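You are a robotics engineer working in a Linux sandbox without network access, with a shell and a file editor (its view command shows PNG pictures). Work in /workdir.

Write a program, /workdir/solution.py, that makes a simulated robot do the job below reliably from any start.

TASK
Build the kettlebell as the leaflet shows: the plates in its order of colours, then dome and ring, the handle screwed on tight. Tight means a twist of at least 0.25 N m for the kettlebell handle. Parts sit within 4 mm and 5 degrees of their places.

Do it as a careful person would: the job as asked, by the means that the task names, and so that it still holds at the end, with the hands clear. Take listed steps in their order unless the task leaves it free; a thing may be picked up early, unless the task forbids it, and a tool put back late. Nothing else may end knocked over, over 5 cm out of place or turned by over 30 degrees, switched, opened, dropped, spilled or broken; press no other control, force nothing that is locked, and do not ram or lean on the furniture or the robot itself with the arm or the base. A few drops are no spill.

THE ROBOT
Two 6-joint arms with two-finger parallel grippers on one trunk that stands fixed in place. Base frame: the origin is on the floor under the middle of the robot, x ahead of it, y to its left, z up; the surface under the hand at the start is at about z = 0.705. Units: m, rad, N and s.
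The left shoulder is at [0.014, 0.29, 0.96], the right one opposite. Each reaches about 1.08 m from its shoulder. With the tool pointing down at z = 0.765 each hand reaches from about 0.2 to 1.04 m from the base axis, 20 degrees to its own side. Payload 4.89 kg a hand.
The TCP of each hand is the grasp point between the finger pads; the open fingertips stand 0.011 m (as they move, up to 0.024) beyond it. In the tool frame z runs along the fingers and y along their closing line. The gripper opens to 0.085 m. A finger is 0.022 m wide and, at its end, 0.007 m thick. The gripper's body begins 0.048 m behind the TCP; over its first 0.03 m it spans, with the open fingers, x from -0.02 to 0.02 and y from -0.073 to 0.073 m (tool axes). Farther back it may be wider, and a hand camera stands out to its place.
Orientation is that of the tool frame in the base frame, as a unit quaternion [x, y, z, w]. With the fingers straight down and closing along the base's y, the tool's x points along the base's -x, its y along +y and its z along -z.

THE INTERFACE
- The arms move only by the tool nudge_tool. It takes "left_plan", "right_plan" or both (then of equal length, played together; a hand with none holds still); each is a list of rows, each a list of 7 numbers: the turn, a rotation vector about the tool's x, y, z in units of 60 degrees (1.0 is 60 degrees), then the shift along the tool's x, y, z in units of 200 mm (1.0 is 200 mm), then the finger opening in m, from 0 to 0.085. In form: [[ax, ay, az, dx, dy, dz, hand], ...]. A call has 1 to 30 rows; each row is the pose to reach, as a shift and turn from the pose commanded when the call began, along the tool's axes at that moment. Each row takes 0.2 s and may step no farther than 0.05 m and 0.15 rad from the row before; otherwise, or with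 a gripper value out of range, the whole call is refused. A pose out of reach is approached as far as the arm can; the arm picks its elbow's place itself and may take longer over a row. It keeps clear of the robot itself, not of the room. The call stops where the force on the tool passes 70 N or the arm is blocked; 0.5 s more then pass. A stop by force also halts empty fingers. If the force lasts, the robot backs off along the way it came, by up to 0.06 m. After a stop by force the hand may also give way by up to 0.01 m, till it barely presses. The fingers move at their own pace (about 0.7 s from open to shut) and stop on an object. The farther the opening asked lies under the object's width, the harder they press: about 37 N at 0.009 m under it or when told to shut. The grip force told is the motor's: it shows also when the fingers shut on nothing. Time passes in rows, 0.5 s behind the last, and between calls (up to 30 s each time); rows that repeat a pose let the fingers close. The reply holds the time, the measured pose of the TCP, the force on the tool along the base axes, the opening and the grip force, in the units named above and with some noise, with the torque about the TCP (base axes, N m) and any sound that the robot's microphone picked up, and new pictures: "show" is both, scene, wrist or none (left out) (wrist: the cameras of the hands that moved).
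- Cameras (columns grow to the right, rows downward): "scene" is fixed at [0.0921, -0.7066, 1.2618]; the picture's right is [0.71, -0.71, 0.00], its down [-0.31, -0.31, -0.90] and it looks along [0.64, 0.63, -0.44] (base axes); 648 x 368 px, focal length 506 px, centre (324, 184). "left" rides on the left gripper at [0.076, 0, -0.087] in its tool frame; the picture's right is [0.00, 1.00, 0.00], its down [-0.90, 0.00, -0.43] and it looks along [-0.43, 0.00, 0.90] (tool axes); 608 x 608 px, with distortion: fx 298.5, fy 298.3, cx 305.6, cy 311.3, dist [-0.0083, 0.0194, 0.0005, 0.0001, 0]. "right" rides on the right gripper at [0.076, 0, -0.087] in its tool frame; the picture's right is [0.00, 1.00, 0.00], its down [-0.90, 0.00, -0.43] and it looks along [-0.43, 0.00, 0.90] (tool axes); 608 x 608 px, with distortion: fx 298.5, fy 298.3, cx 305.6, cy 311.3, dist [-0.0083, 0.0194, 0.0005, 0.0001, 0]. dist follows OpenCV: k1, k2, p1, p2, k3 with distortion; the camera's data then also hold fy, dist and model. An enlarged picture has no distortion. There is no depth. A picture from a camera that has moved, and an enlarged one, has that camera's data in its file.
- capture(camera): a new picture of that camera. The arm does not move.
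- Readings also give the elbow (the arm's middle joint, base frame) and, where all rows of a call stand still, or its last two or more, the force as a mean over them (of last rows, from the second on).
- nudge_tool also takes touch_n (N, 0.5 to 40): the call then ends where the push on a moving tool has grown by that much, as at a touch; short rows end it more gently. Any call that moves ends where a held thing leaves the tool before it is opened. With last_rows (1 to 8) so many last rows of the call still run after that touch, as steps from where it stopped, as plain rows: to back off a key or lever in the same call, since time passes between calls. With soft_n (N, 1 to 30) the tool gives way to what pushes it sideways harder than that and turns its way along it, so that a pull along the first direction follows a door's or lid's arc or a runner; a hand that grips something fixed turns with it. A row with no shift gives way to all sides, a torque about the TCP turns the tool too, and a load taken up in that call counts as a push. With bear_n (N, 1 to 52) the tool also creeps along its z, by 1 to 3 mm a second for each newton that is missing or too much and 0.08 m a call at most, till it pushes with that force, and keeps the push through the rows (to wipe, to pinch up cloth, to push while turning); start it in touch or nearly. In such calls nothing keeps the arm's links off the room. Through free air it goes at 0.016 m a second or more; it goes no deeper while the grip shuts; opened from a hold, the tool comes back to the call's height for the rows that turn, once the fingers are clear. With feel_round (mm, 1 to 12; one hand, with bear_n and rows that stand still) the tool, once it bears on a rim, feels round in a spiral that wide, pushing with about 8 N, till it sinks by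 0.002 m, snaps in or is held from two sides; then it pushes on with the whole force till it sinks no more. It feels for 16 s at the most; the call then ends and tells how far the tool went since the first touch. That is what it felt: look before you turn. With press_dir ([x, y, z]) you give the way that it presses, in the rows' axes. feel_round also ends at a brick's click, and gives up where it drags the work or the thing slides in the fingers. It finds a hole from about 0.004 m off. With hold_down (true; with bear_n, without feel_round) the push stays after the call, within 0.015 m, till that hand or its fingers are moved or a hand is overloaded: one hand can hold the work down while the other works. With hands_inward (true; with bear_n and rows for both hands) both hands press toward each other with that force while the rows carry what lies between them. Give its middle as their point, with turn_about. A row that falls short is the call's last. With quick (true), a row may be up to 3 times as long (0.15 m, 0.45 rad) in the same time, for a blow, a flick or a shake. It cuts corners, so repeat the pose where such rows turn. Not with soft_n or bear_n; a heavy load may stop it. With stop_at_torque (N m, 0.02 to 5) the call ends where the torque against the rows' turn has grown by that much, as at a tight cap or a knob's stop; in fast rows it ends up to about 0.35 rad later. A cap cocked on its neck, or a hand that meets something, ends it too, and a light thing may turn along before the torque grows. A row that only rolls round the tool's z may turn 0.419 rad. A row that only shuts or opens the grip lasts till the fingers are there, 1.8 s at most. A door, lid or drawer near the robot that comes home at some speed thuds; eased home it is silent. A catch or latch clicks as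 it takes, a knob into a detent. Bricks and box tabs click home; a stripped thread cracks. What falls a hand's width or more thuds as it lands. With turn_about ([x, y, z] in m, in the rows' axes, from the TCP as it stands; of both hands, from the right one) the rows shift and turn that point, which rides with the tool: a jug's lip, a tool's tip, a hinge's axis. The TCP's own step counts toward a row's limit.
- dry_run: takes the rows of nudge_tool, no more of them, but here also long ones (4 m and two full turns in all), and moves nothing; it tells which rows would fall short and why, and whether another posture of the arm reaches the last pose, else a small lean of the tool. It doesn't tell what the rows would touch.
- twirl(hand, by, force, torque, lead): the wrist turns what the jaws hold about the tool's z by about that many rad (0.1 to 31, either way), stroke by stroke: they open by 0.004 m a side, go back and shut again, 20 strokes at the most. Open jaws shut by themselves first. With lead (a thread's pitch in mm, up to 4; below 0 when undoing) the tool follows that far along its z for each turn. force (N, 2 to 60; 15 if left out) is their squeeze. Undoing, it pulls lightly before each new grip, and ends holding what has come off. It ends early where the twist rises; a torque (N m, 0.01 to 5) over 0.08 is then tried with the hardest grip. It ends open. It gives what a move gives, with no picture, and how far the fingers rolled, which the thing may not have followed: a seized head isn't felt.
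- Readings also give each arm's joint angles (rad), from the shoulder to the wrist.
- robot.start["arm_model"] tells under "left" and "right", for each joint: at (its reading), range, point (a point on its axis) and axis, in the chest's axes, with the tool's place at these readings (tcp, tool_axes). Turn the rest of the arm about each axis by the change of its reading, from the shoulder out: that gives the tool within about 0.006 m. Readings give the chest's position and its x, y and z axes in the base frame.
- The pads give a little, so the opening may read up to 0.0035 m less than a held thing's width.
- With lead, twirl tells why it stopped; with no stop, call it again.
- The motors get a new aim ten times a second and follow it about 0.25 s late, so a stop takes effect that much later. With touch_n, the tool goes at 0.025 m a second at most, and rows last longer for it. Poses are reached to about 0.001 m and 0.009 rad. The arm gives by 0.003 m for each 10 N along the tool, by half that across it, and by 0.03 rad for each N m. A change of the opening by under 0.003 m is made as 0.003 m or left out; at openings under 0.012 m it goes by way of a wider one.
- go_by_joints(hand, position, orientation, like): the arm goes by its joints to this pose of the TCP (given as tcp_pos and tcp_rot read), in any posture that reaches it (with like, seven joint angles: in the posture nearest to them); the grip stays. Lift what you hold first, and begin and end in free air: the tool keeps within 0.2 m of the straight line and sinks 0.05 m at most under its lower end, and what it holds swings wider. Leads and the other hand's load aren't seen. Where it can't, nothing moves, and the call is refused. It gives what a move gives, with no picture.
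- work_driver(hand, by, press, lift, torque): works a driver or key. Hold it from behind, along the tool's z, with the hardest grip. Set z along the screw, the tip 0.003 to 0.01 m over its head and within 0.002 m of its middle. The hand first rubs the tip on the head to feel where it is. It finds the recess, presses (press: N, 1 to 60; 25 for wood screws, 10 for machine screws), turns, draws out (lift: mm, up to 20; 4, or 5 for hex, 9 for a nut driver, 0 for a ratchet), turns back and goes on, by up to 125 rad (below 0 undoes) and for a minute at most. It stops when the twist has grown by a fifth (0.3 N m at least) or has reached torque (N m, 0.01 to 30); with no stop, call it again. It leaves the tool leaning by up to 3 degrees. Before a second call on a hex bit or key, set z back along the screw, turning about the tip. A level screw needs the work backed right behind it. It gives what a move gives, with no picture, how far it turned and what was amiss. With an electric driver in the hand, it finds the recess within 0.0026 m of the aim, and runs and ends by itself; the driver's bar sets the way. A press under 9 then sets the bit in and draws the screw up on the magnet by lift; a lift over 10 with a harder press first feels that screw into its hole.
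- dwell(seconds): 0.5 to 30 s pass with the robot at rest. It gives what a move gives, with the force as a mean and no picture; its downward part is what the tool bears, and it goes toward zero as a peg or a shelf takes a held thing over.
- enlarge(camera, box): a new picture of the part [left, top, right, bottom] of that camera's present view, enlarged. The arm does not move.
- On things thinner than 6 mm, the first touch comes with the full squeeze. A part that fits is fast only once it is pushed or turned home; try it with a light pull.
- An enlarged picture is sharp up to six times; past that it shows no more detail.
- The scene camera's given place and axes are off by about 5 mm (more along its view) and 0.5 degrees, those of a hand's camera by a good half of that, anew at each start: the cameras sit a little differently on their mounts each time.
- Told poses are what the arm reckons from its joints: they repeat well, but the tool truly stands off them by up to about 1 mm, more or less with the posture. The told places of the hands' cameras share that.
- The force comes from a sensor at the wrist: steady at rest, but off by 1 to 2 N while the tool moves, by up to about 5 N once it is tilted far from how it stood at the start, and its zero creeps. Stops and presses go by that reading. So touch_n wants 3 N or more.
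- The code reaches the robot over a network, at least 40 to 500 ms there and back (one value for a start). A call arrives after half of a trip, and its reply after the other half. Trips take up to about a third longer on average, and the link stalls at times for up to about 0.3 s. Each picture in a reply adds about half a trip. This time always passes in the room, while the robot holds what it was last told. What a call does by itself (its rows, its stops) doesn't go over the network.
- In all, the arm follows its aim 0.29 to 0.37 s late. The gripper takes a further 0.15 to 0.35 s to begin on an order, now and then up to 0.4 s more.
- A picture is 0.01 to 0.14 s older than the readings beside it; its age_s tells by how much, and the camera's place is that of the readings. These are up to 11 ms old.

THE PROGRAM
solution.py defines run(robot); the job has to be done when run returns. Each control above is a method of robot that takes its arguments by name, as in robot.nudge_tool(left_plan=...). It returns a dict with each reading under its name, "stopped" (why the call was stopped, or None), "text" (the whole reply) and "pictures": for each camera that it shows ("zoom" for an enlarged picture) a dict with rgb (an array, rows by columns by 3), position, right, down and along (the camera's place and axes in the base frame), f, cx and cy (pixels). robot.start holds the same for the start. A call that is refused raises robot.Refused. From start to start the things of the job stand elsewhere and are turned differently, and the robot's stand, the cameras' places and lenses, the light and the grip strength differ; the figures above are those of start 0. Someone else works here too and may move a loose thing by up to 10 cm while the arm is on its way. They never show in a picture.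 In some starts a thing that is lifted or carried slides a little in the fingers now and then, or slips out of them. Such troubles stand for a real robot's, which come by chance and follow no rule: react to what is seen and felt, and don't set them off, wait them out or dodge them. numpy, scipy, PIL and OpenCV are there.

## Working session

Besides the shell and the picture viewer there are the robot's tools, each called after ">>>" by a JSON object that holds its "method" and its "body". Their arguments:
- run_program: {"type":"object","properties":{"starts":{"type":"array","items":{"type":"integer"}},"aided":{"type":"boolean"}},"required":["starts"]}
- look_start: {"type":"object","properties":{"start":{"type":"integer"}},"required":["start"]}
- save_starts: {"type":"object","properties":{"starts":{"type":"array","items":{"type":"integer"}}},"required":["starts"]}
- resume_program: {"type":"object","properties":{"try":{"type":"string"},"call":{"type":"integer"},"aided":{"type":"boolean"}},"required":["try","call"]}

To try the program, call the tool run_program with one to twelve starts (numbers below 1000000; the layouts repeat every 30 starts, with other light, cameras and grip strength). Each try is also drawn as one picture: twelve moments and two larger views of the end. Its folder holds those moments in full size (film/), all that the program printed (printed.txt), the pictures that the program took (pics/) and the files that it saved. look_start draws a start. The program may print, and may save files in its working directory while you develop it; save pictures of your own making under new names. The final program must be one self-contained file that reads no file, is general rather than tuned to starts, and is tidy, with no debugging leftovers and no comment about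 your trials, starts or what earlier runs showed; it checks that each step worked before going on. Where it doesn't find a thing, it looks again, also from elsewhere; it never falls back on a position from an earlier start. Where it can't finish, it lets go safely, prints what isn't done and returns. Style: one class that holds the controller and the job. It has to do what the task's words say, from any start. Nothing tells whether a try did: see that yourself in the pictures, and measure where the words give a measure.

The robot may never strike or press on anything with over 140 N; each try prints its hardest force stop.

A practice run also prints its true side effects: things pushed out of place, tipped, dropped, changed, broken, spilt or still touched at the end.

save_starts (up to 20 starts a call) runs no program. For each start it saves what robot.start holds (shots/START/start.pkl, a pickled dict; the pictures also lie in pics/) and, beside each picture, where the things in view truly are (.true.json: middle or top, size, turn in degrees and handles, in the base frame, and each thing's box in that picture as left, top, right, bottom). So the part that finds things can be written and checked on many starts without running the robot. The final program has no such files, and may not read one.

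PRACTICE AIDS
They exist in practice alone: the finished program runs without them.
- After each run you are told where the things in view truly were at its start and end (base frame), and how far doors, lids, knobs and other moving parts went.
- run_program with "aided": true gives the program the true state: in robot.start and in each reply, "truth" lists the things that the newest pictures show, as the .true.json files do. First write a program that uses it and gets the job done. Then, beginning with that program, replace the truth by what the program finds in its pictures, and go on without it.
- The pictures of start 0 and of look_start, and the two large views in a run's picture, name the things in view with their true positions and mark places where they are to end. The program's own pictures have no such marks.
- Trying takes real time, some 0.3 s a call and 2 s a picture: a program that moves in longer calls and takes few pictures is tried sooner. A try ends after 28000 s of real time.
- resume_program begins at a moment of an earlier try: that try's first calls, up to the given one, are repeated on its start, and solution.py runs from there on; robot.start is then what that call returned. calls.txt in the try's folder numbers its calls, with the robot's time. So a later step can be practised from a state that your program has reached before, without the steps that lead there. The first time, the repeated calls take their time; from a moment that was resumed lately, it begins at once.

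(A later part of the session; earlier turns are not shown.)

```bash
cd /workdir && cat core.py
```

```text
"""Builds the kettlebell: plates in the leaflet's order, then dome, ring and the handle, screwed tight."""
from types import SimpleNamespace as Record

import cv2
import numpy as np
from scipy.ndimage import gaussian_filter1d, map_coordinates
from scipy.optimize import least_squares
from scipy.spatial.transform import Rotation

UP = np.array([0.0, 0.0, 1.0])
LEVEL = np.eye(3)


# ---------------------------------------------------------------- geometry

def unit(v):
    v = np.asarray(v, float)
    return v / (np.linalg.norm(v, axis=-1, keepdims=True) + 1e-12)


def turn(vector):
    return Rotation.from_rotvec(vector).as_matrix()


def heading(yaw):
    return np.array([np.cos(yaw), np.sin(yaw), 0.0])


def frame(z, x):
    z = unit(z)
    x = unit(np.asarray(x, float) - z * np.dot(x, z))
    return np.column_stack([x, np.cross(z, x), z])


def at(point, z):
    return np.array([point[0], point[1], z])


def lathe(tone, *profile):
    """A convex round thing, given by (radius, height) pairs."""
    a = np.linspace(0, 2 * np.pi, 72, endpoint=False)
    rings = [np.column_stack([r * np.cos(a), r * np.sin(a), np.full_like(a, z)]) for r, z in profile]
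    return {'tone': tone, 'cloud': np.vstack(rings)}


def bent_tube(tone, radius, *half):
    """A tube in the x-z plane, given by the (x, z) corners of one half."""
    corners = np.array(list(half) + [(-x, z) for x, z in half[::-1]])
    run = np.append(0, np.cumsum(np.linalg.norm(np.diff(corners, axis=0), axis=1)))
    steps = np.linspace(0, run[-1], 200)
    x, z = (np.interp(steps, run, c) for c in corners.T)
    return {'tone': tone, 'spine': np.column_stack([x, 0 * x, z]), 'radius': radius}


# ---------------------------------------------------------------- vision

HUES = {'yellow': (51, 13), 'green': (126, 40), 'blue': (-146, 30), 'red': (3, 13), 'orange': (31, 22)}


def mounted(picture, mount):
    """The picture with its camera's place corrected by the mount's shift and turn."""
    axes = np.column_stack([picture['right'], picture['down'], picture['along']])
    return dict(picture, eye=picture['position'] + axes @ mount[:3], axes=axes @ turn(mount[3:]))


def project(view, points):
    c = (points - view['eye']) @ view['axes']
    z = np.maximum(c[..., 2], 0.01)
    x, y = c[..., 0] / z, c[..., 1] / z
    if 'dist' in view:
        k1, k2, p1, p2, k3 = view['dist']
        r = x * x + y * y
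        g = 1 + r * (k1 + r * (k2 + r * k3))
        x, y = x * g + 2 * p1 * x * y + p2 * (r + 2 * x * x), y * g + p1 * (r + 2 * y * y) + 2 * p2 * x * y
    return np.stack([view['f'] * x + view['cx'], view.get('fy', view['f']) * y + view['cy']], -1)


def scale(view, point):
    """Pixels per metre at that point."""
    return view['f'] / max((point - view['eye']) @ view['axes'][:, 2], 0.01)


def chroma(r, g, b):
    """Colourfulness and hue, as the length and the angle of a complex number."""
    return r - (g + b) / 2 + 0.866j * (g - b)


def field(view, tone):
    """An image that is high where the picture has that tone: a hue, or dark or pale, perhaps also grey."""
    if tone not in view:
        raw = cv2.GaussianBlur(view['rgb'].astype(np.float32), (0, 0), 0.7)
        image = raw * view['gains']
        r, g, b = np.moveaxis(image, 2, 0)
        if tone not in HUES:
            value = np.log(image.min(2) + 8) if 'pale' in tone else -np.log(image.max(2) + 8)
            if 'grey' in tone:
                value -= 2 * abs(chroma(r, g, b)) / (image.max(2) + 8)
        else:
            hue, width = np.radians(HUES[tone])
            # An overexposed red may be brighter than it reads: it is raised as far as the hue asks.
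            overexposed = np.clip((raw[..., 0] - 240) / 10, 0, 1)
            r = np.clip((g + b) / 2 + 0.866 * (g - b) / np.tan(hue), r, r * (1 + 0.4 * overexposed))
            colour = chroma(r, g, b) * np.exp(-1j * hue) / (np.maximum(r, image.max(2)) + 8)
            value = np.minimum(abs(colour) / 0.4, 1.2) * np.exp(-(np.angle(colour) / width) ** 2)
        view[tone] = value.astype(np.float32)
    return view[tone]


def colour_of(rgb, names):
    """Which of the named hues the most vivid of these white-balanced pixels have; None if they are grey."""
    colours = chroma(*rgb) / (rgb.max(0) + 0.1)
    vivid = colours[np.argsort(-abs(colours))[:40]].mean()
    name = min(names, key=lambda n: abs(np.angle(vivid * np.exp(-1j * np.radians(HUES[n][0])))))
    return name if abs(vivid) > 0.17 else None


def sample(image, uv):
    return map_coordinates(image, [uv[..., 1], uv[..., 0]], order=1, cval=np.nan)


def hull_outline(view, cloud, R, t, count):
    uv = project(view, cloud @ R.T + t)
    hull = cv2.convexHull(uv.astype(np.float32), returnPoints=False)[:, 0]
    hull = np.append(hull, hull[0])
    side = np.diff(uv[hull], axis=0)
    length = np.linalg.norm(side, axis=1) + 1e-9
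    run = np.append(0, np.cumsum(length))
    steps = (np.arange(count) + 0.5) / count * run[-1]
    k = np.searchsorted(run, steps) - 1
    part = ((steps - run[k]) / length[k])[:, None]
    normals = unit(side[k][:, ::-1] * [1, -1])
    outward = np.sign(np.sum(normals * (uv[hull[k]] - uv.mean(0))))
    return cloud[hull[k]] * (1 - part) + cloud[hull[k + 1]] * part, normals * outward


def tube_outline(view, spine, radius, R, t, count):
    rays = spine - (view['eye'] - t) @ R
    axes = frame(rays.mean(0), [0.8, 0.1, 0.6])
    c = rays @ axes
    px = 1500 * c[:, 2].mean() / c[:, 2]
    spots = c[:, :2] * px[:, None] + 200
    mask = np.zeros((400, 400), np.uint8)
    for spot, size in zip(np.round(16 * spots).astype(int).tolist(), 16 * radius * px):
        cv2.circle(mask, spot, int(size), 1, -1, shift=4)
    border = np.vstack(cv2.findContours(mask, cv2.RETR_LIST, cv2.CHAIN_APPROX_NONE)[0])[:, 0]
    border = border[np.linspace(0, len(border) - 1, count).astype(int)]
    k = np.argmin(np.linalg.norm(border[:, None] - spots, axis=2) - radius * px, axis=1)
    out, ray = (border - spots[k]) @ axes[:, :2].T, unit(rays[k])
    points = spine[k] + radius * unit(out - ray * np.sum(out * ray, 1, keepdims=True))
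    return points, unit(project(view, points @ R.T + t) - project(view, spine[k] @ R.T + t))


def outline(view, shape, R, t, count):
    """Points on the silhouette (in the thing's frame) and their outward normals in the picture."""
    if 'spine' in shape:
        return tube_outline(view, shape['spine'], shape['radius'], R, t, 2 * count)
    return hull_outline(view, shape['cloud'], R, t, count)


def edges(view, shape, R, t, reach):
    """The picture's edges within reach of where the thing's outline is expected."""
    points, normals = outline(view, shape, R, t, 90)
    uv = project(view, points @ R.T + t)
    px = scale(view, R @ points.mean(0) + t)
    span, blur = max(reach * px, 2.5), 2 * max(1.0, 0.0002 * px)
    steps = np.arange(-span - 4, span + 4, 0.5)
    profile = sample(field(view, shape['tone']), uv[:, None] + normals[:, None] * steps[:, None])
    seen = np.isfinite(profile).all(1)
    drop = -2.5 * blur * gaussian_filter1d(np.nan_to_num(profile), blur, axis=1, order=1, mode='nearest')
    k = np.argmax(np.where(abs(steps) <= span, drop * (1 - 0.4 * (steps / span) ** 2), -9), axis=1)
    a, b, c = (drop[np.arange(len(k)), k + i] for i in (-1, 0, 1))
    shift = steps[k] + 0.5 * np.clip(0.5 * (a - c) / np.minimum(a - 2 * b + c, -1e-6), -1, 1)
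    return {'view': view, 'points': points, 'normals': normals, 'uv': uv + normals * shift[:, None], 'px': px,
            'weight': np.clip(b / 0.2, 0, 1) * seen * (b > 0.04)}


def misfit(found, R, t, view=None):
    uv = project(view or found['view'], found['points'] @ R.T + t)
    return np.sum((uv - found['uv']) * found['normals'], 1) / found['px']


def softened(found, errors):
    weight = np.concatenate([f['weight'] for f in found])
    return np.sqrt(weight * np.log1p(errors ** 2)) * np.sign(errors)


def fit(sights, place, guess, spread, reach, fine=0.0015):
    """Fits the parameters of place() to the (view, shape) pairs; also gives the share of outline that agrees."""
    guess, spread = np.array(guess, float), np.array(spread, float)
    x = guess
    for span in np.geomspace(reach, fine, 4):
        found = [edges(view, shape, *place(x), span) for view, shape in sights]

        def cost(y):
            errors = np.concatenate([misfit(f, *place(y)) for f in found]) * 5 / span
            return np.append(softened(found, errors), (y - guess) / spread)

        x = least_squares(cost, x, x_scale=spread, max_nfev=25).x
    agrees = [(abs(misfit(f, *place(x))) < max(fine / 2, 0.8 / f['px'])) * f['weight'] for f in found]
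    return x, np.concatenate(agrees).mean(), found


def search(view, shape, centre, half, turns=(LEVEL,), band=0.004):
    """Places on a level grid round centre where the outline shows best: (score, place, turn), best first."""
    tile = min(25 * band, 2 * half[0], 2 * half[1])
    steps = np.arange(-tile / 2, tile / 2, band)
    grid = np.array([(a, b, 0) for a in steps for b in steps])
    image, hits = field(view, shape['tone']), []
    for x in np.arange(tile / 2 - half[0], half[0], tile):
        for y in np.arange(tile / 2 - half[1], half[1], tile):
            t = centre + np.array([x, y, 0])
            if unit(t - view['eye']) @ view['axes'][:, 2] < 0.5:
                continue
            for R in turns:
                points, normals = outline(view, shape, R, t, 32)
                uv = project(view, points @ R.T + t + grid[:, None])
                gap = normals * band * scale(view, t)
                contrast = np.clip(sample(image, uv - gap) - sample(image, uv + gap), -0.1, 0.35)
                score = np.nan_to_num(contrast).mean(1) / 0.35
                hits.append((score.max(), t + grid[score.argmax()], R))
    return sorted(hits, key=lambda hit: -hit[0])
```

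```bash
cd /workdir && sed -n 1,420p job.py
```

```text
# ---------------------------------------------------------------- the kit

TABLE, TRAY, FOOT_TOP, ROD_TOP = 0.705, 0.709, 0.727, 0.900
THICK, ROD_WIDTH = 0.016, 0.012
RADII = {'yellow': 0.0555, 'green': 0.0635, 'blue': 0.0695, 'red': 0.0725}
PLATES = {c: lathe(c, (r - 0.0015, -0.008), (r, -0.0065), (r, 0.0065), (r - 0.0015, 0.008)) for c, r in RADII.items()}
FOOT = lathe('dark', (0.044, 0), (0.052, 0.0205), (0.0505, 0.022))
TIP = lathe('pale', (0.006, 0.190), (0.00375, 0.195))
DOME = lathe('dark', (0.0475, 0), (0.0475, 0.003), (0.022, 0.030))
DOME_RIM, DOME_HOLE = lathe('dark', (0.0475, 0), (0.0475, 0.003)), lathe('dark', (0.0068, 0.030))
RING, RING_HOLE = lathe('orange', (0.021, 0), (0.021, 0.012), (0.020, 0.013)), lathe('dark', (0.0068, 0.013))
HANDLE = bent_tube('dark', 0.0115, (0.018, 0.024), (0.0545, 0.0468), (0.060, 0.058), (0.0605, 0.078),
                   (0.0555, 0.0912), (0.048, 0.098), (0.039, 0.101))
NECK = lathe('dark', (0.021, 0), (0.021, 0.026))
FALLEN = dict(HANDLE, tone='dark grey', spine=(HANDLE['spine'] - 0.0165 * UP) @ turn([1.71, 0, 0]).T + 0.023 * UP)
SHEET = (0.42, 0.306)
LEAFLET = {'tone': 'pale grey',
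           'cloud': np.array([(0, y * SHEET[0], z * SHEET[1]) for y in (-0.5, 0.5) for z in (0, 1)])}

# What the left hand takes from above. shapes, held: its outlines on the table and in the hand; width: where it is
# gripped; rise: the TCP over its underside; play: the lean at which it still goes on the rod.
PARTS = {
    'dome': Record(shapes=[DOME], held=[DOME_RIM, DOME_HOLE], width=0.044, opening=0.070, rise=0.035, play=0.06),
    'ring': Record(shapes=[RING, RING_HOLE], held=[RING], width=0.042, opening=0.062, rise=0.024, play=0.1),
    'handle': Record(shapes=[HANDLE], held=[HANDLE, NECK], width=0.024, opening=0.060, rise=0.104, play=0.05),
    'fallen handle': Record(shapes=[FALLEN], width=0.033, opening=0.056, rise=0.032)}

# The arms' room for these grips, and the twist (N m) that the handle is tightened to.
LEFT_BASE, LEFT_REACH = np.array([0.06, 0.42]), 0.84
RIGHT_SHOULDER, RIGHT_REACH, RIGHT_NEAREST = np.array([0.014, -0.29]), 0.93, 0.49
TIGHT = 0.5

FLAT = frame([1, 0, 0], [0, 1, 0])
STILL = (np.zeros(3), np.zeros(3))


def downward(yaw):
    """Fingers down, with the camera on the side opposite to the yaw."""
    return frame(-UP, -heading(yaw))


def yaw_of(R):
    """The yaw of the left hand pointing down, counted within the range of its wrist."""
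    return (np.arctan2(-R[0, 1], R[1, 1]) + 3.6) % (2 * np.pi) - 3.6


def forward(yaw, pitch=0.17):
    """Fingers ahead and a little down, with the camera on top."""
    return frame(heading(yaw) * np.cos(pitch) - UP * np.sin(pitch), UP)


def on_edge(yaw):
    return frame(heading(yaw + np.pi / 2), UP)


def propped(yaw, lean=0.52):
    return turn(UP * yaw) @ turn([0, lean, 0])


def resting(z):
    """Places a thing at height z by x, y and, as far as given, yaw, rise and two tilts."""
    def place(x):
        x = np.append(x, np.zeros(4))
        return turn(UP * x[2]) @ turn([*x[4:6], 0]), at(x, z + x[3])
    return place


def locate(view, shapes, z, guess, reach, fine):
    """Fits a resting thing with these outlines; only a fallen one may be raised and tilted."""
    spread = [0.01, 0.01, 0.1] + ([0.01, 0.15, 0.1] if shapes[0] is FALLEN else [])
    guess = np.append(guess, np.zeros(len(spread) - len(guess)))
    return fit([(view, shape) for shape in shapes], resting(z), guess, spread, reach, fine)[:2]


def apart(a, b):
    return np.hypot(a[0] - b[0], a[1] - b[1])


def offset(plate, point):
    """How far the point lies from a plate on edge: along the plate and across it."""
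    return abs((point - plate.centre) @ turn(UP * plate.yaw))[:2]


def within_reach(place, z):
    """That place at height z, drawn in as far as the left arm needs up there."""
    return at(place, z) + unit(at(LEFT_BASE - place[:2], 0)) * max(apart(place, LEFT_BASE) - LEFT_REACH, 0)


def check(condition, fault):
    if not condition:
        raise RuntimeError(fault)


class KettlebellBuilder:
    """The right hand threads the plates under the left camera; the left hand adds dome, ring and handle."""

    def __init__(self, robot):
        self.robot = robot
        self.faults = (RuntimeError, ValueError, IndexError, robot.Refused)
        self.state = dict(robot.start)
        self.opening, self.mount, self.rig, self.gains = {}, {}, {}, {}
        for hand in ('left', 'right'):
            picture = robot.start['pictures'][hand]
            p, R = self.pose(hand)
            view = mounted(picture, np.zeros(6))
            gripper_grey = np.median(picture['rgb'][580:600, 270:340].reshape(-1, 3), 0) + 4
            self.gains[hand] = (gripper_grey.mean() / gripper_grey).astype(np.float32)
            self.rig[hand] = dict(view, eye=(view['eye'] - p) @ R, axes=R.T @ view['axes'])
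            self.opening[hand], self.mount[hand] = 0.085, np.zeros(6)
        self.order = []                         # the plates' colours, from the foot up
        self.rod = None                         # where the rod stands
        self.top = (FOOT, TABLE)                # the uppermost thing on it, and at what height
        self.height = FOOT_TOP                  # where the next part comes to rest
        self.rack = []                          # the plates still on edge
        self.places = {'dome': None, 'ring': None, 'handle': None}  # x, y and yaw of the parts still to go on
        self.misses = []                        # (shape, place) of sightings that a closer look refuted
        self.taken_at = {}                      # each hand's pose at its last pick
        self.hold = None                        # the held plate's middle in the right tool's frame
        self.loop_side = 0                      # which way along the left tool's y a handle taken lying sticks out
        self.torque = 0.0                       # the twist that the handle has taken

    # ------------------------------------------------------------ moving

    def pose(self, hand):
        return np.array(self.state[hand + '_tcp_pos']), Rotation.from_quat(self.state[hand + '_tcp_rot']).as_matrix()

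    def shifted(self, hand, by):
        p, R = self.pose(hand)
        return p + by, R

    def lifted(self, hand, z):
        p, R = self.pose(hand)
        return (within_reach if hand == 'left' else at)(p, max(p[2], z)), R

    def play(self, hand, rows, **options):
        """Plays (turn, shift) rows given in the tool's axes; gives the reason if they were stopped."""
        plan = [[*map(float, np.append(w * 3 / np.pi, d / 0.2)), self.opening[hand]] for w, d in rows]
        self.state.update(self.robot.nudge_tool(**{hand + '_plan': plan}, show='none', **options))
        return self.state['stopped']

    def move(self, hand, *way, step=0.04, **options):
        """Follows straight lines through the (position, rotation) poses; gives the reason if stopped."""
        p, R = origin, axes = self.pose(hand)
        poses = []
        for q, Q in way:
            w = Rotation.from_matrix(R.T @ Q).as_rotvec()
            n = int(max(np.linalg.norm(q - p) / step, np.linalg.norm(w) / 0.13)) + 1
            poses += [(p + (q - p) * k / n, R @ turn(w * k / n)) for k in range(1, n + 1)]
            p, R = q, Q
        poses.append(poses[-1])
        for k in range(0, len(poses), 30):
            rows = [(Rotation.from_matrix(axes.T @ Q).as_rotvec(), (q - origin) @ axes) for q, Q in poses[k:k + 30]]
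            if self.play(hand, rows, **options):
                break
            origin, axes = poses[k:k + 30][-1]
        return self.state['stopped']

    def go(self, hand, *way, **options):
        """A move that has to arrive."""
        check(not self.move(hand, *way, **options), f'the {hand} hand was stopped on its way')
        check(np.linalg.norm(self.pose(hand)[0] - way[-1][0]) < 0.012, f'the {hand} hand fell short')

    def ease(self, hand, *way, touch=12):
        """A slow move among things, which ends at a touch."""
        self.go(hand, *way, step=0.02, touch_n=touch)

    def travel(self, hand, pose, z):
        """Rises to z, crosses over there and comes to the pose."""
        p, R = first = self.lifted(hand, z)
        way = [first, (at(pose[0], max(pose[0][2], z)), pose[1]), pose]
        yaws = yaw_of(R), yaw_of(pose[1])
        if hand == 'left' and abs(yaws[0] - yaws[1]) > 2.5:
            way.insert(1, ((p + way[1][0]) / 2, downward(np.mean(yaws))))
        self.go(hand, *way)

    def park_left(self):
        self.travel('left', (np.array([0.52, 0.35, 1.08]), downward(0)), 1.03)

    def park_right(self):
        self.travel('right', (np.array([0.5, -0.3, 1.0]), forward(0)), 0.95)

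    def set_fingers(self, hand, opening):
        self.opening[hand] = opening
        self.play(hand, [STILL] * 2)

    def holds(self, hand, width):
        return self.opening[hand] == 0 and abs(self.state[hand + '_opening'] - width) < 0.005

    def carries(self, hand):
        """Whether the fingers are shut on a part, and not on the rod or on nothing."""
        return self.opening[hand] == 0 and self.state[hand + '_opening'] > ROD_WIDTH + 0.0015

    def grasp(self, hand, grip, R, width, name):
        """Goes in along the open fingers, to the grip or to a touch just short of it, and shuts them."""
        if self.move(hand, (grip - 0.045 * R[:, 2], R), (grip, R), step=0.02, touch_n=7):
            check(np.linalg.norm(self.pose(hand)[0] - grip) < 0.006, 'something is in the way of the fingers')
            self.go(hand, self.shifted(hand, -0.0015 * R[:, 2]))
        self.set_fingers(hand, 0.0)
        if not self.holds(hand, width):
            self.play(hand, [STILL] * 4)
        if not self.holds(hand, width):
            self.set_fingers(hand, self.state[hand + '_opening'] + 0.012)
            raise RuntimeError(f'the fingers did not get the {name}')

    def back_off(self):
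        """Brings both hands up into free air, with whatever part they still carry."""
        for hand, z in (('left', 1.03), ('right', 0.95)):
            if self.opening[hand] == 0 and not self.carries(hand):
                self.set_fingers(hand, 0.025)
            p, R = self.pose(hand)
            if hand == 'right' and not self.carries(hand) and p[2] < 0.93:
                back = np.clip(p[0] - RIGHT_NEAREST, 0, 0.07)
                self.move(hand, (p - back * unit(at(R[:, 2], 0)), R), step=0.01)
            if p[2] < z:
                self.move(hand, self.lifted(hand, z), step=0.015)

    # ------------------------------------------------------------ looking

    def aimed(self, hand, eye, target, side, off=0.26):
        """The pose with the camera at eye, on that side of the tool, and the target off the tool's axis by off."""
        R = frame(np.subtract(target, eye), side) @ turn([0, off, 0])
        return eye - R @ self.rig[hand]['eye'], R

    def look(self, hand, point=None, radius=None):
        """A picture from that hand, enlarged to the given ball if there is one."""
        if point is None:
            picture = self.robot.capture(camera=hand)['pictures'][hand]
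        else:
            p, R = self.pose(hand)
            rig = self.rig[hand]
            view = dict(rig, eye=p + R @ rig['eye'], axes=R @ rig['axes'])
            size = min(rig['rgb'].shape[:2])
            half = int(np.clip(radius * scale(view, point), size / 12, size / 2))
            u, v = np.clip(project(view, point), half, size - half).astype(int).tolist()
            picture = self.robot.enlarge(camera=hand, box=[u - half, v - half, u + half, v + half])['pictures']['zoom']
        return mounted(dict(picture, gains=self.gains[hand]), self.mount[hand])

    def survey(self, hand, x, y):
        """A wide view of the table ahead of that spot, with the fingers cut off."""
        side = [-1, 0, 0] if hand == 'left' else UP
        self.travel(hand, self.aimed(hand, np.array([x, y, 1.22]), [x + 0.18, y, TABLE], side, 0.1), 0.96)
        view = self.look(hand)
        return dict(view, rgb=view['rgb'][:350])

    def spot(self, view, shapes, centre, shun=None):
        """The best match (x, y, yaw) round centre for a thing with these outlines, or None."""
        sweep = 360 if shapes[0] is FALLEN else 180 if shapes[0] is HANDLE else 1
        turns = [turn(UP * a) for a in np.radians(np.arange(0, sweep, 10))]
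        best, match = 1.12, None
        for score, place, R in search(view, shapes[0], centre, (0.25, 0.3), turns)[:6]:
            found, quality = locate(view, shapes, centre[2], [*place[:2], np.arctan2(R[1, 0], R[0, 0])], 0.006, 0.003)
            merit = score + quality - self.doubt(shapes[0], found)
            if merit > best and (shun is None or apart(found, shun) > 0.08):
                best, match = merit, found
        return match

    def confirm(self, there, shape, place, name):
        """The check by a closer look; a place that fails it counts for less in later searches."""
        if not there:
            self.misses.append((shape, place))
        check(there, f'the {name} is not where it was seen')

    def doubt(self, shape, place):
        return 0.3 * sum(missed is shape and apart(where, place) < 0.02 for missed, where in self.misses)

    def find_stack(self, hand='left'):
        """Searches the table for the foot, or for what lies uppermost on it, and gives that thing's place."""
        shape, z = self.top
        for x, y in ((0.58, 0.1), (0.52, 0.0), (0.62, 0.2)):
            place = self.spot(self.survey(hand, x, y if hand == 'left' else -y), [shape], np.array([0.75, 0.05, z]))
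            if place is not None:
                self.rod = at(place, 0)
                return place
        raise RuntimeError('the foot was not found')

    def top_seen(self, view, reach=0.008):
        """The place of the stack's top near where it is expected, and how well its outline shows."""
        shape, z = self.top
        place, quality, _ = fit([(view, shape)], resting(z), self.rod[:2], [0.01] * 2, reach, 0.003)
        return at(place, 0), quality

    def tip_seen(self, view):
        """The place of the rod's tip near where it is expected, or None."""
        start = search(view, TIP, at(self.rod, TABLE), (0.004, 0.004), band=0.0008)[0][1]
        place, quality, _ = fit([(view, TIP)], resting(TABLE), start[:2], [0.002] * 2, 0.0012, 0.0008)
        return at(place, 0) if quality > 0.3 else None

    def over_rod(self, yaw=np.pi / 2, off=0.17, z=1.13):
        return self.aimed('left', at(self.rod, z), self.rod, -heading(yaw), off)

    def beside_rod(self):
        return self.aimed('right', at(self.rod, 1.08) - 0.26 * heading(0.2), at(self.rod, 0.95), UP)

    def view_rod(self, hand, z, radius):
        """A close view of the rod at that height: from above with the left hand, from the side with the right."""
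        pose = self.over_rod() if hand == 'left' else self.beside_rod()
        if np.linalg.norm(self.pose(hand)[0] - pose[0]) > 0.003:
            self.travel(hand, pose, 0.96)
        return self.look(hand, at(self.rod, z), radius)

    def watch_rod(self, hand='left'):
        """Measures where the rod stands, also if it has been moved."""
        for _ in range(4):
            view = self.view_rod(hand, self.top[1], 0.085)
            place, quality = self.top_seen(view)
            if quality < 0.4:
                self.find_stack(hand)
            elif apart(place, self.rod) > (0.003 if hand == 'left' else 0.005):
                self.rod = place
            else:
                tip = self.tip_seen(view) if hand == 'left' else None
                if tip is not None and apart(tip, place) < 0.002:
                    self.rod = tip
                return
        raise RuntimeError('the rod could not be made out')

    def plates_seen(self, view):
        """The plates on edge that the view seems to show, without second sightings of the same."""
        turns, hits, plates = [on_edge(a) for a in np.radians(np.arange(-40, 41, 10))], [], []
        for colour, shape in PLATES.items():
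            z, tried = TRAY + RADII[colour], []
            for score, place, R in search(view, shape, np.array([0.75, -0.25, z]), (0.25, 0.3), turns):
                if score > 0.4 and all(apart(place, other) > 0.05 for other in tried):
                    tried.append(place)
                    found, quality, _ = fit([(view, shape)], lambda x: (on_edge(x[2]), at(x, z)),
                                            [*place[:2], np.arctan2(-R[0, 2], R[1, 2])], [0.01, 0.01, 0.1],
                                            0.006, 0.002)
                    if quality > 0.25:
                        hits.append(Record(colour=colour, centre=at(found, z), yaw=found[2],
                                           merit=score + quality - self.doubt(shape, found)))
        for hit in sorted(hits, key=lambda p: -p.merit):
            if not any(all(offset(p, hit.centre) < [0.11, 0.022]) for p in plates):
                plates.append(hit)
        return plates

    def survey_rack(self, x=0.58, y=-0.27):
        """Lists the plates that stand on edge: the best row of them, set in line, and clear ones outside it."""
        seen = self.plates_seen(self.survey('right', x, y))
        rows = [[p for p in seen if all(offset(first, p.centre) < [0.03, 0.26]) and abs(p.yaw - first.yaw) < 0.15]
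                for first in seen]
        row = max(rows, key=lambda plates: sum(p.merit for p in plates), default=[])
        self.rack = [p for p in seen if p.merit > 1.4 or any(p is member for member in row)]
        if row:
            yaw = np.median([p.yaw for p in row])
            line = np.median([p.centre @ heading(yaw) for p in row])
            for plate in row:
                plate.yaw, plate.centre = yaw, plate.centre + heading(yaw) * (line - plate.centre @ heading(yaw))

    def survey_parts(self, x=0.58, y=0.3):
        """Lists where the dome, the ring and the handle are, as far as they are not yet on the rod."""
        view = self.survey('left', x, y)
        for name in self.places:
            self.places[name] = self.spot(view, PARTS[name].shapes, np.array([x + 0.17, y, TRAY]), shun=self.rod)

    def find_part(self, *names):
        """Looks from several places for each of the parts in turn; gives the name of the first that shows."""
        for name in names:
            self.places[name] = None
            for x, y in ((0.58, 0.3), (0.66, 0.2), (0.46, 0.38), (0.48, 0.05)):
                self.survey_parts(x, y)
                if self.places[name] is not None:
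                    return name
        raise RuntimeError(f'the {names[0]} was not found')

    # ------------------------------------------------------------ getting ready

    def turn_right_hand_forward(self):
        """Puts the right arm into the posture in which its fingers point ahead."""
        self.travel('right', (np.array([0.48, -0.40, 1.08]), downward(0)), 1.0)
        self.state.update(self.robot.go_by_joints(
            hand='right', position=[0.55, -0.3, 1.0], like=[0, 0, 0, 2.0, 0.4, -1.57, 0],
            orientation=Rotation.from_matrix(forward(0, 0)).as_quat().tolist()))
        check(self.pose('right')[1][0, 2] > 0.95, 'the right hand does not point ahead')

    def read_leaflet(self):
        """Reads the plates' colours from the part shown in the corner of each of the steps 2 to 8."""
        turns = [propped(a) for a in np.radians(np.arange(-35, 36, 5))]
        for y in (0.3, 0.12, 0.45):
            self.travel('left', self.aimed('left', np.array([0.62, y, 1.2]), [1.05, y, 0.85], -UP), 1.0)
            view = self.look('left')
            _, place, R = search(view, LEAFLET, np.array([1.0, y, TABLE]), (0.25, 0.5), turns, band=0.01)[0]
            x, quality, _ = fit([(view, LEAFLET)], lambda p: (propped(*p[3:]), p[:3]),
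                                [*place, np.arctan2(-R[0, 1], R[1, 1]), 0.52], [0.02] * 3 + [0.1] * 2, 0.02, 0.004)
            R = propped(*x[3:])
            view = self.look('left', x[:3] + R[:, 2] * SHEET[1] / 2, 0.25)

            def patch(across, down, half):
                a, b = np.meshgrid(np.linspace(-half, half, 25), np.linspace(-half, half, 25))
                points = np.stack([0 * a, (0.5 - across) * SHEET[0] + a, (1 - down) * SHEET[1] + b], -1)
                uv = project(view, points @ R.T + x[:3])
                return np.nan_to_num([sample(view['rgb'][..., c].astype(float), uv).ravel() for c in range(3)])

            paper = np.median(patch(0.5, 0.5, 0.13), axis=1, keepdims=True) + 1
            order = [colour_of(patch(0.188 + 0.191 * (k % 5), 0.133 + 0.287 * (k // 5), 0.01) / paper, RADII)
                     for k in range(1, 8)]
            if quality > 0.4 and all(order):
                self.order = order
                print('The leaflet shows:', ', '.join(order))
                return
        raise RuntimeError('the leaflet could not be read')

    def crowding(self, spot, margin):
        """By how much a foot at that spot would be out of a hand's reach or too near other things."""
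        lacks = [apart(spot, LEFT_BASE) - LEFT_REACH + margin / 2, RIGHT_NEAREST + 0.11 + margin - spot[0],
                 apart(spot, RIGHT_SHOULDER) - RIGHT_REACH + margin / 2]
        for plate in self.rack:
            lacks += [0.128 + margin - offset(plate, spot)[1], plate.centre[0] - 0.15 + margin - spot[0]]
        lacks += [(0.16 if name == 'handle' else 0.12) + margin - apart(spot, x)
                  for name, x in self.places.items() if x is not None]
        return max(lacks + [0])

    def make_room(self):
        """Shifts the foot by its rod, by as little as will do, if the hands could not work round it."""
        if self.crowding(self.rod, 0) == 0:
            return
        steps = np.arange(-0.2, 0.2, 0.004)
        goal = min((self.rod + [x, y, 0] for x in steps for y in steps),
                   key=lambda spot: 10 * self.crowding(spot, 0.024) + apart(spot, self.rod))
```

```bash
cd /workdir && sed -n 420,818p job.py
```

```text
                   key=lambda spot: 10 * self.crowding(spot, 0.024) + apart(spot, self.rod))
        R, z = forward(0), np.clip(self.height + 0.025, 0.79, 0.893)
        self.opening['right'] = 0.04
        self.park_left()
        self.travel('right', (at(self.rod, 0.93) - 0.17 * heading(0), R), 0.95)
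        place, quality = self.top_seen(self.look('right'), 0.015)
        if quality < 0.3:
            self.find_stack('right')
            raise RuntimeError('the foot is not where it was seen')
        grip, goal = at((place + self.rod) / 2, z), at(goal, z)
        self.ease('right', (grip - 0.09 * R[:, 2], R), touch=6)
        self.grasp('right', grip, R, ROD_WIDTH, 'rod')
        self.go('right', (grip + 0.008 * UP, R), (goal + 0.008 * UP, R), (goal, R), step=0.005)
        check(self.holds('right', ROD_WIDTH), 'the rod slipped out')
        self.rod = at(goal, 0)
        self.set_fingers('right', 0.04)
        self.ease('right', (goal - 0.06 * heading(0), R))
        self.go('right', (goal - 0.13 * heading(0), R), (at(goal, 0.95) - 0.15 * heading(0), R))
        self.park_right()

    def calibrate(self, hand, sights, free):
        """Fits the camera's mount, and the foot's place within free, to outlines of the foot and the rod's tip."""
        found = []
        for view, shape in sights:
            start = search(view, shape, at(self.rod, TABLE), (0.012, 0.012), band=0.001)[0][1]
            _, quality, (edge,) = fit([(view, shape)], lambda x: (LEVEL, x), start, [0.005] * 3,
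                                      0.004 if shape is FOOT else 0.0012, 0.0008)
            found += [edge] if quality > 0.25 else []
        self.confirm(len(found) >= 0.75 * len(sights), FOOT, self.rod, 'foot')

        def errors(x):
            return [misfit(f, LEVEL, at(x[6:], TABLE), mounted(f['view'], x[:6])) for f in found]

        guess, spread = np.append(np.zeros(6), self.rod[:2]), np.array([0.003] * 3 + [0.005] * 3 + [free] * 2)
        x = guess
        for tolerance in (0.003, 0.0005):
            x = least_squares(lambda y: np.append(0.2 * softened(found, np.concatenate(errors(y)) / tolerance),
                                                  (y - guess) / spread), x, x_scale=spread).x
        check(max(np.median(abs(e)) for e in errors(x)) < 0.002, 'the views of the foot do not agree')
        self.mount[hand], self.rod = x[:6], at(x[6:], 0)

    def set_up(self):
        """Finds the foot and learns from it how both hand cameras really sit."""
        self.survey_rack()
        self.park_right()
        self.find_stack()
        self.survey_parts()
        self.make_room()
        sights = []
        for yaw, off, z in ((-1.9, 0, 1.04), (1.2, 0, 1.04), (2.1, 0.55, 1.06), (np.pi / 2, 0.17, 1.13)):
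            self.travel('left', self.over_rod(yaw, off, z), 0.95)
            view = self.look('left', at(self.rod, FOOT_TOP), 0.075)
            self.confirm(search(view, FOOT, at(self.rod, TABLE), (0.016, 0.016))[0][0] > 0.6, FOOT, self.rod, 'foot')
            sights += [(view, FOOT), (view, TIP)]
        self.calibrate('left', sights, 0.02)
        sights = []
        for eye, side, off in (([-0.28, -0.05, 1.04], UP, 0.1), ([-0.19, 0.05, 0.93], [0, 1, 0], 0.3),
                               ([-0.18, 0.0, 0.92], UP, 0.45)):
            self.travel('right', self.aimed('right', self.rod + eye, at(self.rod, FOOT_TOP), side, off), 0.8)
            sights.append((self.look('right', at(self.rod, FOOT_TOP), 0.085), FOOT))
        self.calibrate('right', sights, 0.0002)
        self.survey_rack()

    # ------------------------------------------------------------ plates

    def choose_plate(self, colour):
        """A clearly seen plate, by choice one without bigger neighbours, and how near its middle the TCP may go."""
        for x, y in ((0.58, -0.27), (0.55, -0.15), (0.55, -0.38)):
            if not any(p.colour == colour for p in self.rack):
                self.survey_rack(x, y)

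        def depth(plate):
            return max([RADII[p.colour] - 0.014 for p in self.rack if apart(p.centre, plate.centre) < 0.06] + [0.05])

        plates = [p for p in self.rack if p.colour == colour]
        check(plates, f'no {colour} plate was found')
        plate = min(plates, key=lambda p: (-min(p.merit, 1.1), depth(p), p.centre[1]))
        return plate, depth(plate)

    def take_plate(self, colour):
        """Pinches a plate from the front and lifts it out of the rack; after a fault the rack is surveyed anew."""
        plate, depth = self.choose_plate(colour)
        others, self.rack = [p for p in self.rack if p is not plate], []
        R, self.hold, self.opening['right'] = forward(plate.yaw), np.array([0.012, 0, depth]), 0.025
        self.travel('right', (at(plate.centre - 0.15 * R[:, 2], 0.9), R), 0.94)
        self.ease('right', (plate.centre - 0.125 * R[:, 2], R))

        def place(x):
            return on_edge(plate.yaw), plate.centre + x[0] * heading(plate.yaw) + x[1] * R[:, 1]

        x, quality, _ = fit([(self.look('right', plate.centre, 0.1), PLATES[colour])], place, [0, 0], [0.003, 0.02],
                            0.016, 0.002)
        self.confirm(quality > 0.5, PLATES[colour], plate.centre, f'{colour} plate')
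        self.grasp('right', place(x)[1] - R @ self.hold, R, THICK, 'plate')
        grip, R = self.taken_at['right'] = self.pose('right')
        self.go('right', (grip + 0.05 * UP, R), step=0.015)
        self.go('right', (at(grip, 0.96), R))
        check(self.holds('right', THICK), 'the plate slipped out')
        self.rack = others

    def centre_plate(self, colour):
        """Steers the held plate's middle over the rod, as the left camera sees it; gives the TCP's place for that."""
        self.go('right', *[(at(self.rod, z) - FLAT @ self.hold, FLAT) for z in (0.935, 0.922)])
        for _ in range(6):
            p = self.pose('right')[0]
            view = self.look('left', at(self.rod, p[2]), 0.11)
            start = search(view, PLATES[colour], at(self.rod, p[2]), (0.06, 0.06), band=0.003)[0][1]
            found, quality, _ = fit([(view, PLATES[colour])], lambda x: (LEVEL, x), start, [0.005] * 3, 0.005, 0.001)
            check(quality > 0.35 and self.holds('right', THICK), 'the held plate is not seen over the rod')
            error = at(self.rod - found, 0)
            if np.linalg.norm(error) < 0.0008:
                return p + error
            self.go('right', (p + error, FLAT))
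        return self.pose('right')[0]

    def lower_on_rod(self, hand, pose, entry, touch):
        """Lowers the held part to the pose, giving way sideways; feels for the hole if it lands above entry."""
        goal, R = pose
        for _ in range(4):
            before = np.array(self.state[hand + '_force'])
            if not self.move(hand, (goal, R), step=0.02, touch_n=touch):
                return
            p = self.pose(hand)[0]
            if p[2] > entry:
                self.play(hand, [STILL] * 2, bear_n=8, feel_round=6, press_dir=(-UP @ R).tolist())
                p = self.pose(hand)[0]
                check(p[2] < entry, 'the hole did not meet the rod')
            elif p[2] < goal[2] + 0.006:
                return
            goal = at(p + 0.00015 * (self.state[hand + '_force'] - before), goal[2])
        raise RuntimeError('the part jams on the rod')

    def add_plate(self, colour):
        """Threads a plate on the rod and lets it go as low as the lower finger allows."""
        if not self.holds('right', THICK):
            self.make_room()
            self.take_plate(colour)
        y = min(self.pose('right')[0][1], self.rod[1] - 0.15)
        self.go('right', (np.array([self.rod[0] - self.hold[2], y, 0.95]), FLAT))
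        self.watch_rod()
        p = self.centre_plate(colour)
        self.go('right', (at(p, 0.916), FLAT))
        z = max(0.772, self.height + 0.031)
        self.lower_on_rod('right', (at(p, z), FLAT), ROD_TOP + 0.004, 10)
        check(self.tip_seen(self.view_rod('left', z, 0.085)) is not None, 'the rod is not through the plate')
        self.set_fingers('right', 0.024)
        self.go('right', self.shifted('right', -0.07 * heading(0)), step=0.01)
        self.go('right', self.lifted('right', 0.94))

    # ------------------------------------------------------------ dome, ring and handle

    def grip_yaw(self, name):
        """The left hand's yaw for that part: across the handle's bar, or else farthest from the other things."""
        place, part = self.places[name], PARTS[name]
        if 'handle' in name:
            return (place[2] + 2.6) % np.pi - 2.6
        things = [lathe('', *[(0.075, z) for z in np.arange(TABLE, self.height, 0.02)])['cloud'] + self.rod]
        for other, x in self.places.items():
            if other != name and x is not None:
                R, t = resting(TRAY)(x)
                things.append(PARTS[other].shapes[0].get('cloud', HANDLE['spine']) @ R.T + t)
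        fingers = [(0, side * (part.opening / 2 + 0.008), z) for side in (-1, 1) for z in (0.015, -0.01)]
        body = [(x, y, z) for x in (-0.02, 0.02) for y in np.linspace(-0.07, 0.07, 7) for z in (-0.035, -0.07)]
        hand, things = np.array(fingers + body + [(0.076, 0, -0.07), (-0.06, 0, -0.1)]), np.vstack(things)

        def merit(yaw):
            points = hand @ downward(yaw).T + at(place, TRAY + part.rise)
            return min(np.linalg.norm(points[:, None] - things, axis=2).min(), 0.05) - 0.004 * abs(yaw)

        return max(np.radians(np.arange(-120, 121, 10)), key=merit)

    def grip_part(self, name, z):
        """Takes a closer look at the part, which stands at that height, and grips it from above."""
        place, part, R = self.places[name], PARTS[name], downward(self.grip_yaw(name))
        self.confirm(apart(place, LEFT_BASE) < LEFT_REACH + 0.07, part.shapes[0], place, name)
        over, self.opening['left'] = z + part.rise + 0.05, part.opening
        self.travel('left', (within_reach(place, max(over, 0.96)), R), 0.96)
        self.go('left', (at(place, max(over, 0.88)), R))
        if 'handle' not in name:
            self.ease('left', (at(place, z + 0.1), R))
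        found, quality = locate(self.look('left'), part.shapes, z, place, 0.008, 0.002)
        self.confirm(quality > 0.52, part.shapes[0], place, name)
        axes, under = resting(z)(found)
        if 'handle' in name:
            R = axes @ turn(-UP * place[2]) @ R
        self.loop_side = np.sign(-axes[:, 1] @ R[:, 1]) if name == 'fallen handle' else 0
        self.grasp('left', under + part.rise * axes[:, 2], R, part.width, name)

    def take_part(self, *names):
        """Finds the dome, the ring or the handle and lifts it."""
        self.park_right()
        name = self.find_part(*names)
        if 'handle' not in name:
            self.make_room()
        self.watch_rod()
        self.grip_part(name, TRAY)
        grip, R = self.taken_at['left'] = self.pose('left')
        self.go('left', (grip + 0.04 * UP, R), step=0.015)
        self.go('left', self.lifted('left', 0.95))
        check(self.holds('left', PARTS[name].width), f'the {name} slipped out')

    def held_place(self, name, view):
        """The middle of the held part's underside, and the part's lean about the fingers' closing line."""
        part, (p, R) = PARTS[name], self.pose('left')
        upright = frame(UP, np.cross(UP, R[:, 1]))

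        def place(x):
            Q = upright @ turn([0, x[3], 0])
            return Q, p + upright @ x[:3] - part.rise * Q[:, 2]

        across, fine = (0.0001, 0.003) if name == 'handle' else (0.001, 0.0015)
        x, quality, _ = fit([(view, shape) for shape in part.held], place, np.zeros(4), [0.005, across, 0.005, 0.05],
                            0.012, fine)
        check(quality > 0.3 and self.holds('left', part.width), f'the {name} is not seen in the hand')
        return place(x)[1], upright[:, 1] * x[3]

    def set_on_rod(self, name, look, rest):
        """Brings the held part upright over the rod, as look() shows it, and lowers its underside to rest."""
        for _ in range(3):
            view = look()
            place, quality = self.top_seen(view)
            check(quality > 0.25 and apart(place, self.rod) < 0.005, 'the stack is not where it was seen')
            under, lean = self.held_place(name, view)
            upright = np.linalg.norm(lean) < PARTS[name].play
            righting, (p, R) = LEVEL if upright else turn(-lean), self.pose('left')
            arm, R = righting @ (p - under), righting @ R
            self.go('left', (at(self.rod, ROD_TOP + 0.008) + arm, R))
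            if upright:
                break
        self.lower_on_rod('left', (at(self.rod, rest) + arm, R), ROD_TOP - 0.004 + arm[2], 6)

    def add_cap(self, name):
        """Puts the dome or the ring on the rod."""
        part = PARTS[name]
        if self.holds('left', part.width):
            self.watch_rod()
        else:
            self.take_part(name)
        z = ROD_TOP + 0.018 + part.rise
        self.travel('left', (at(self.rod, z), downward(np.pi / 2)), z)
        self.set_on_rod(name, lambda: self.look('left'), self.height - 0.003)
        self.set_fingers('left', part.opening)

    def set_handle_upright(self):
        """The right hand takes the handle, held lying by its neck, at a corner, rolls it upright and hands it back."""
        width, neck, R = PARTS['handle'].width, np.array([0.66, 0.1, 1.04]), downward(-np.pi)
        pinch = frame(heading(0), self.loop_side * R[:, 1])
        corner = neck + pinch @ [0.0735, 0, -0.05] - 0.014 * UP
        if not self.carries('right'):
            self.travel('left', (neck, R), 1.03)
            check(self.carries('left'), 'the handle slipped out')
            self.opening['right'] = 0.07
            self.travel('right', (corner - 0.1 * heading(0), pinch), 1.0)
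            self.grasp('right', corner, pinch, width, 'handle')
        self.set_fingers('left', 0.06)
        self.go('left', self.lifted('left', 1.1))
        self.go('right', (corner, forward(0, 0)))
        self.grasp('left', corner + [0.05, 0, 0.012], R, width, 'handle')
        self.loop_side = 0
        self.set_fingers('right', 0.05)
        self.go('right', self.shifted('right', -0.1 * heading(0)))
        self.park_right()

    def add_handle(self):
        """Sets the handle on the rod's thread, as the right camera sees it from the side."""
        part, R = PARTS['handle'], downward(np.pi / 2 + 0.2)
        if not self.carries('left') and not self.carries('right'):
            self.take_part('handle', 'fallen handle')
        if self.loop_side:
            self.set_handle_upright()
        z = ROD_TOP + 0.024 + part.rise
        self.travel('left', (at(self.rod, z), R), z)
        self.watch_rod('right')
        self.go('left', (at(self.rod, z), R))
        self.set_on_rod('handle', lambda: self.view_rod('right', 0.95, 0.13), self.height + 0.002)
        self.top = (HANDLE, self.height + 0.003)

    def twist(self, angle, step, **options):
        """Turns the left hand clockwise about the rod."""
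        p, R = self.pose('left')
        n = int(angle / step) + 1
        rows = [(-UP @ R * angle * k / n, np.zeros(3)) for k in range(1, n + 1)]
        return self.play('left', rows, turn_about=((at(self.rod, p[2]) - p) @ R).tolist(), **options)

    def run_down(self):
        """Turns the handle by half turns till it resists."""
        part = PARTS['handle']
        for _ in range(14):
            angle = np.clip(self.state['left_joint angles'][-1] + 2.55, 0.2, 4.1)
            stopped = self.twist(angle, 0.14, bear_n=6, stop_at_torque=0.2)
            check(self.holds('left', part.width), 'the handle left the fingers')
            if stopped:
                return
            self.set_fingers('left', part.opening)
            yaw, grip = yaw_of(self.pose('left')[1]), at(self.rod, self.top[1] + part.rise)
            self.go('left', *[(grip + 0.046 * UP, downward(yaw + a)) for a in (0, np.pi / 2, np.pi)])
            self.grasp('left', grip, downward(yaw + np.pi), part.width, 'handle')
        raise RuntimeError('the handle turns without end')

    def tighten(self):
        """Turns on in small steps till the wrist feels the twist hold at rest."""
        for _ in range(20):
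            self.twist(0.03, 0.02)
            self.state.update(self.robot.dwell(seconds=0.6))
            self.torque = self.state['left_moment'][2]
            if self.torque > TIGHT:
                return

    def screw_handle(self):
        part = PARTS['handle']
        if not self.holds('left', part.width):
            self.places['handle'] = self.find_stack()
            self.grip_part('handle', self.top[1])
            self.rod = at(self.pose('left')[0], 0)
        try:
            self.run_down()
            self.tighten()
        finally:
            self.set_fingers('left', part.opening)
            self.places['handle'] = np.append(self.rod[:2], yaw_of(self.pose('left')[1]))
        self.go('left', self.shifted('left', 0.046 * UP))

    # ------------------------------------------------------------ the job

    def seated(self, hand, shape, z, height):
        """Checks from above that the part lies on the stack, and then counts it in."""
        if self.carries(hand):
            return False
        found, quality, _ = fit([(self.view_rod('left', z, 0.085), shape)], lambda x: (LEVEL, x), at(self.rod, z),
                                [0.005, 0.005, 0.02], 0.005, 0.002)
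        if quality < 0.4 or apart(found, self.rod) > 0.004 or abs(found[2] - z) > 0.012:
            return False
        self.top, self.height = (shape, z), self.height + height
        return True

    def screwed_home(self):
        """Checks that the handle took the twist and, from the side, that it sits on the ring."""
        if self.torque < 0.8 * TIGHT:
            return False
        view = self.view_rod('right', 0.93, 0.11)
        (z, _), quality, _ = fit([(view, HANDLE), (view, NECK)], lambda x: (turn(UP * x[1]), at(self.rod, x[0])),
                                 [self.height, self.places['handle'][2]], [0.005, 0.1], 0.008, 0.003)
        return quality > 0.3 and z < self.height + 0.003

    def attempt(self, what, step, *args, done=None):
        """Runs a step till it has worked; done, if given, checks that from the outside."""
        for again in range(6):
            try:
                if again:
                    self.back_off()
                    if done and done():
                        return
                step(*args)
                check(done is None or done(), 'it does not sit in its place')
                return
            except self.faults as fault:
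                print(f'Trouble with {what}: {fault}.')
        raise RuntimeError(what)

    def build(self):
        self.attempt('turning the right hand', self.turn_right_hand_forward)
        self.attempt('reading the leaflet', self.read_leaflet)
        self.attempt('finding the foot', self.set_up)
        for number, colour in enumerate(self.order, 1):
            self.attempt(f'plate {number} ({colour})', self.add_plate, colour,
                         done=lambda: self.seated('right', PLATES[colour], self.height + THICK / 2, THICK))
        for name, shape in (('dome', DOME), ('ring', RING)):
            self.attempt(f'the {name}', self.add_cap, name,
                         done=lambda: self.seated('left', shape, self.height, shape['cloud'][:, 2].max()))
            del self.places[name]
        self.attempt('setting on the handle', self.add_handle)
        self.attempt('screwing the handle tight', self.screw_handle, done=self.screwed_home)

    def clear_hands(self):
        """Sets anything still carried down where it was taken from, and draws both hands back."""
        self.back_off()
        for hand, (p, R) in self.taken_at.items():
            if self.carries(hand):
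                self.travel(hand, (p + 0.06 * UP, R), max(p[2] + 0.15, 0.96))
                self.move(hand, (p - 0.004 * UP, R), step=0.02, touch_n=6)
                self.set_fingers(hand, self.state[hand + '_opening'] + 0.009)
                self.back_off()
        self.park_right()
        self.park_left()

    def run(self):
        try:
            self.build()
            print(f'The kettlebell is built; its handle took a twist of {self.torque:.2f} N m.')
        except RuntimeError as step:
            print(f'Not done: {step} and all the steps after it.')
        try:
            self.clear_hands()
        except self.faults as fault:
            print(f'The hands could not be drawn back fully: {fault}.')


def run(robot):
    KettlebellBuilder(robot).run()
```

>>> {"method": "resume_program", "body": {"try": "027_start5", "call": 234, "aided": true}}

```text
start 5: the program ran to its end; ended at 836 s after 99 calls; force stops 0; side effects: none; picture: runs/032_start5/film.png
truly, at the start (base frame, m): kettlebell foot middle [0.854, -0.032, 0.802], turned -70.0 degrees; weight plate middle [0.806, -0.207, 0.778], turned -86.0 degrees; weight plate middle [0.809, -0.246, 0.764], turned -86.0 degrees; weight plate middle [0.812, -0.285, 0.781], turned -86.0 degrees; weight plate middle [0.815, -0.324, 0.772], turned -86.0 degrees; weight plate middle [0.818, -0.363, 0.764], turned -86.0 degrees; weight plate middle [0.821, -0.402, 0.778], turned -86.0 degrees; weight plate middle [0.824, -0.441, 0.772], turned -86.0 degrees; kettlebell dome middle [0.804, 0.287, 0.724], turned -83.0 degrees; lock ring middle [0.791, 0.139, 0.715], turned -83.0 degrees; kettlebell handle middle [0.882, 0.18, 0.767], turned -83.0 degrees; plate tray middle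 [0.815, -0.324, 0.725], turned -86.0 degrees
truly, at the end (base frame, m): kettlebell foot middle [0.77, -0.008, 0.802], turned -71.0 degrees; weight plate middle [0.771, -0.008, 0.799], turned -82.0 degrees; weight plate middle [0.769, -0.008, 0.831], turned -83.0 degrees; weight plate middle [0.771, -0.007, 0.783], turned -93.0 degrees; weight plate middle [0.769, -0.008, 0.815], turned -82.0 degrees; weight plate middle [0.77, -0.007, 0.735], turned -83.0 degrees; weight plate middle [0.769, -0.008, 0.767], turned -84.0 degrees; weight plate middle [0.771, -0.008, 0.751], turned -82.0 degrees; kettlebell dome middle [0.77, -0.007, 0.854], turned 2.0 degrees; lock ring middle [0.77, -0.007, 0.875], turned -34.0 degrees; kettlebell handle middle [0.77, -0.008, 0.94], turned 80.0 degrees; plate tray middle [0.815, -0.324, 0.725], turned -86.0 degrees
The kettlebell is built; its handle took a twist of 0.54 N m.
```

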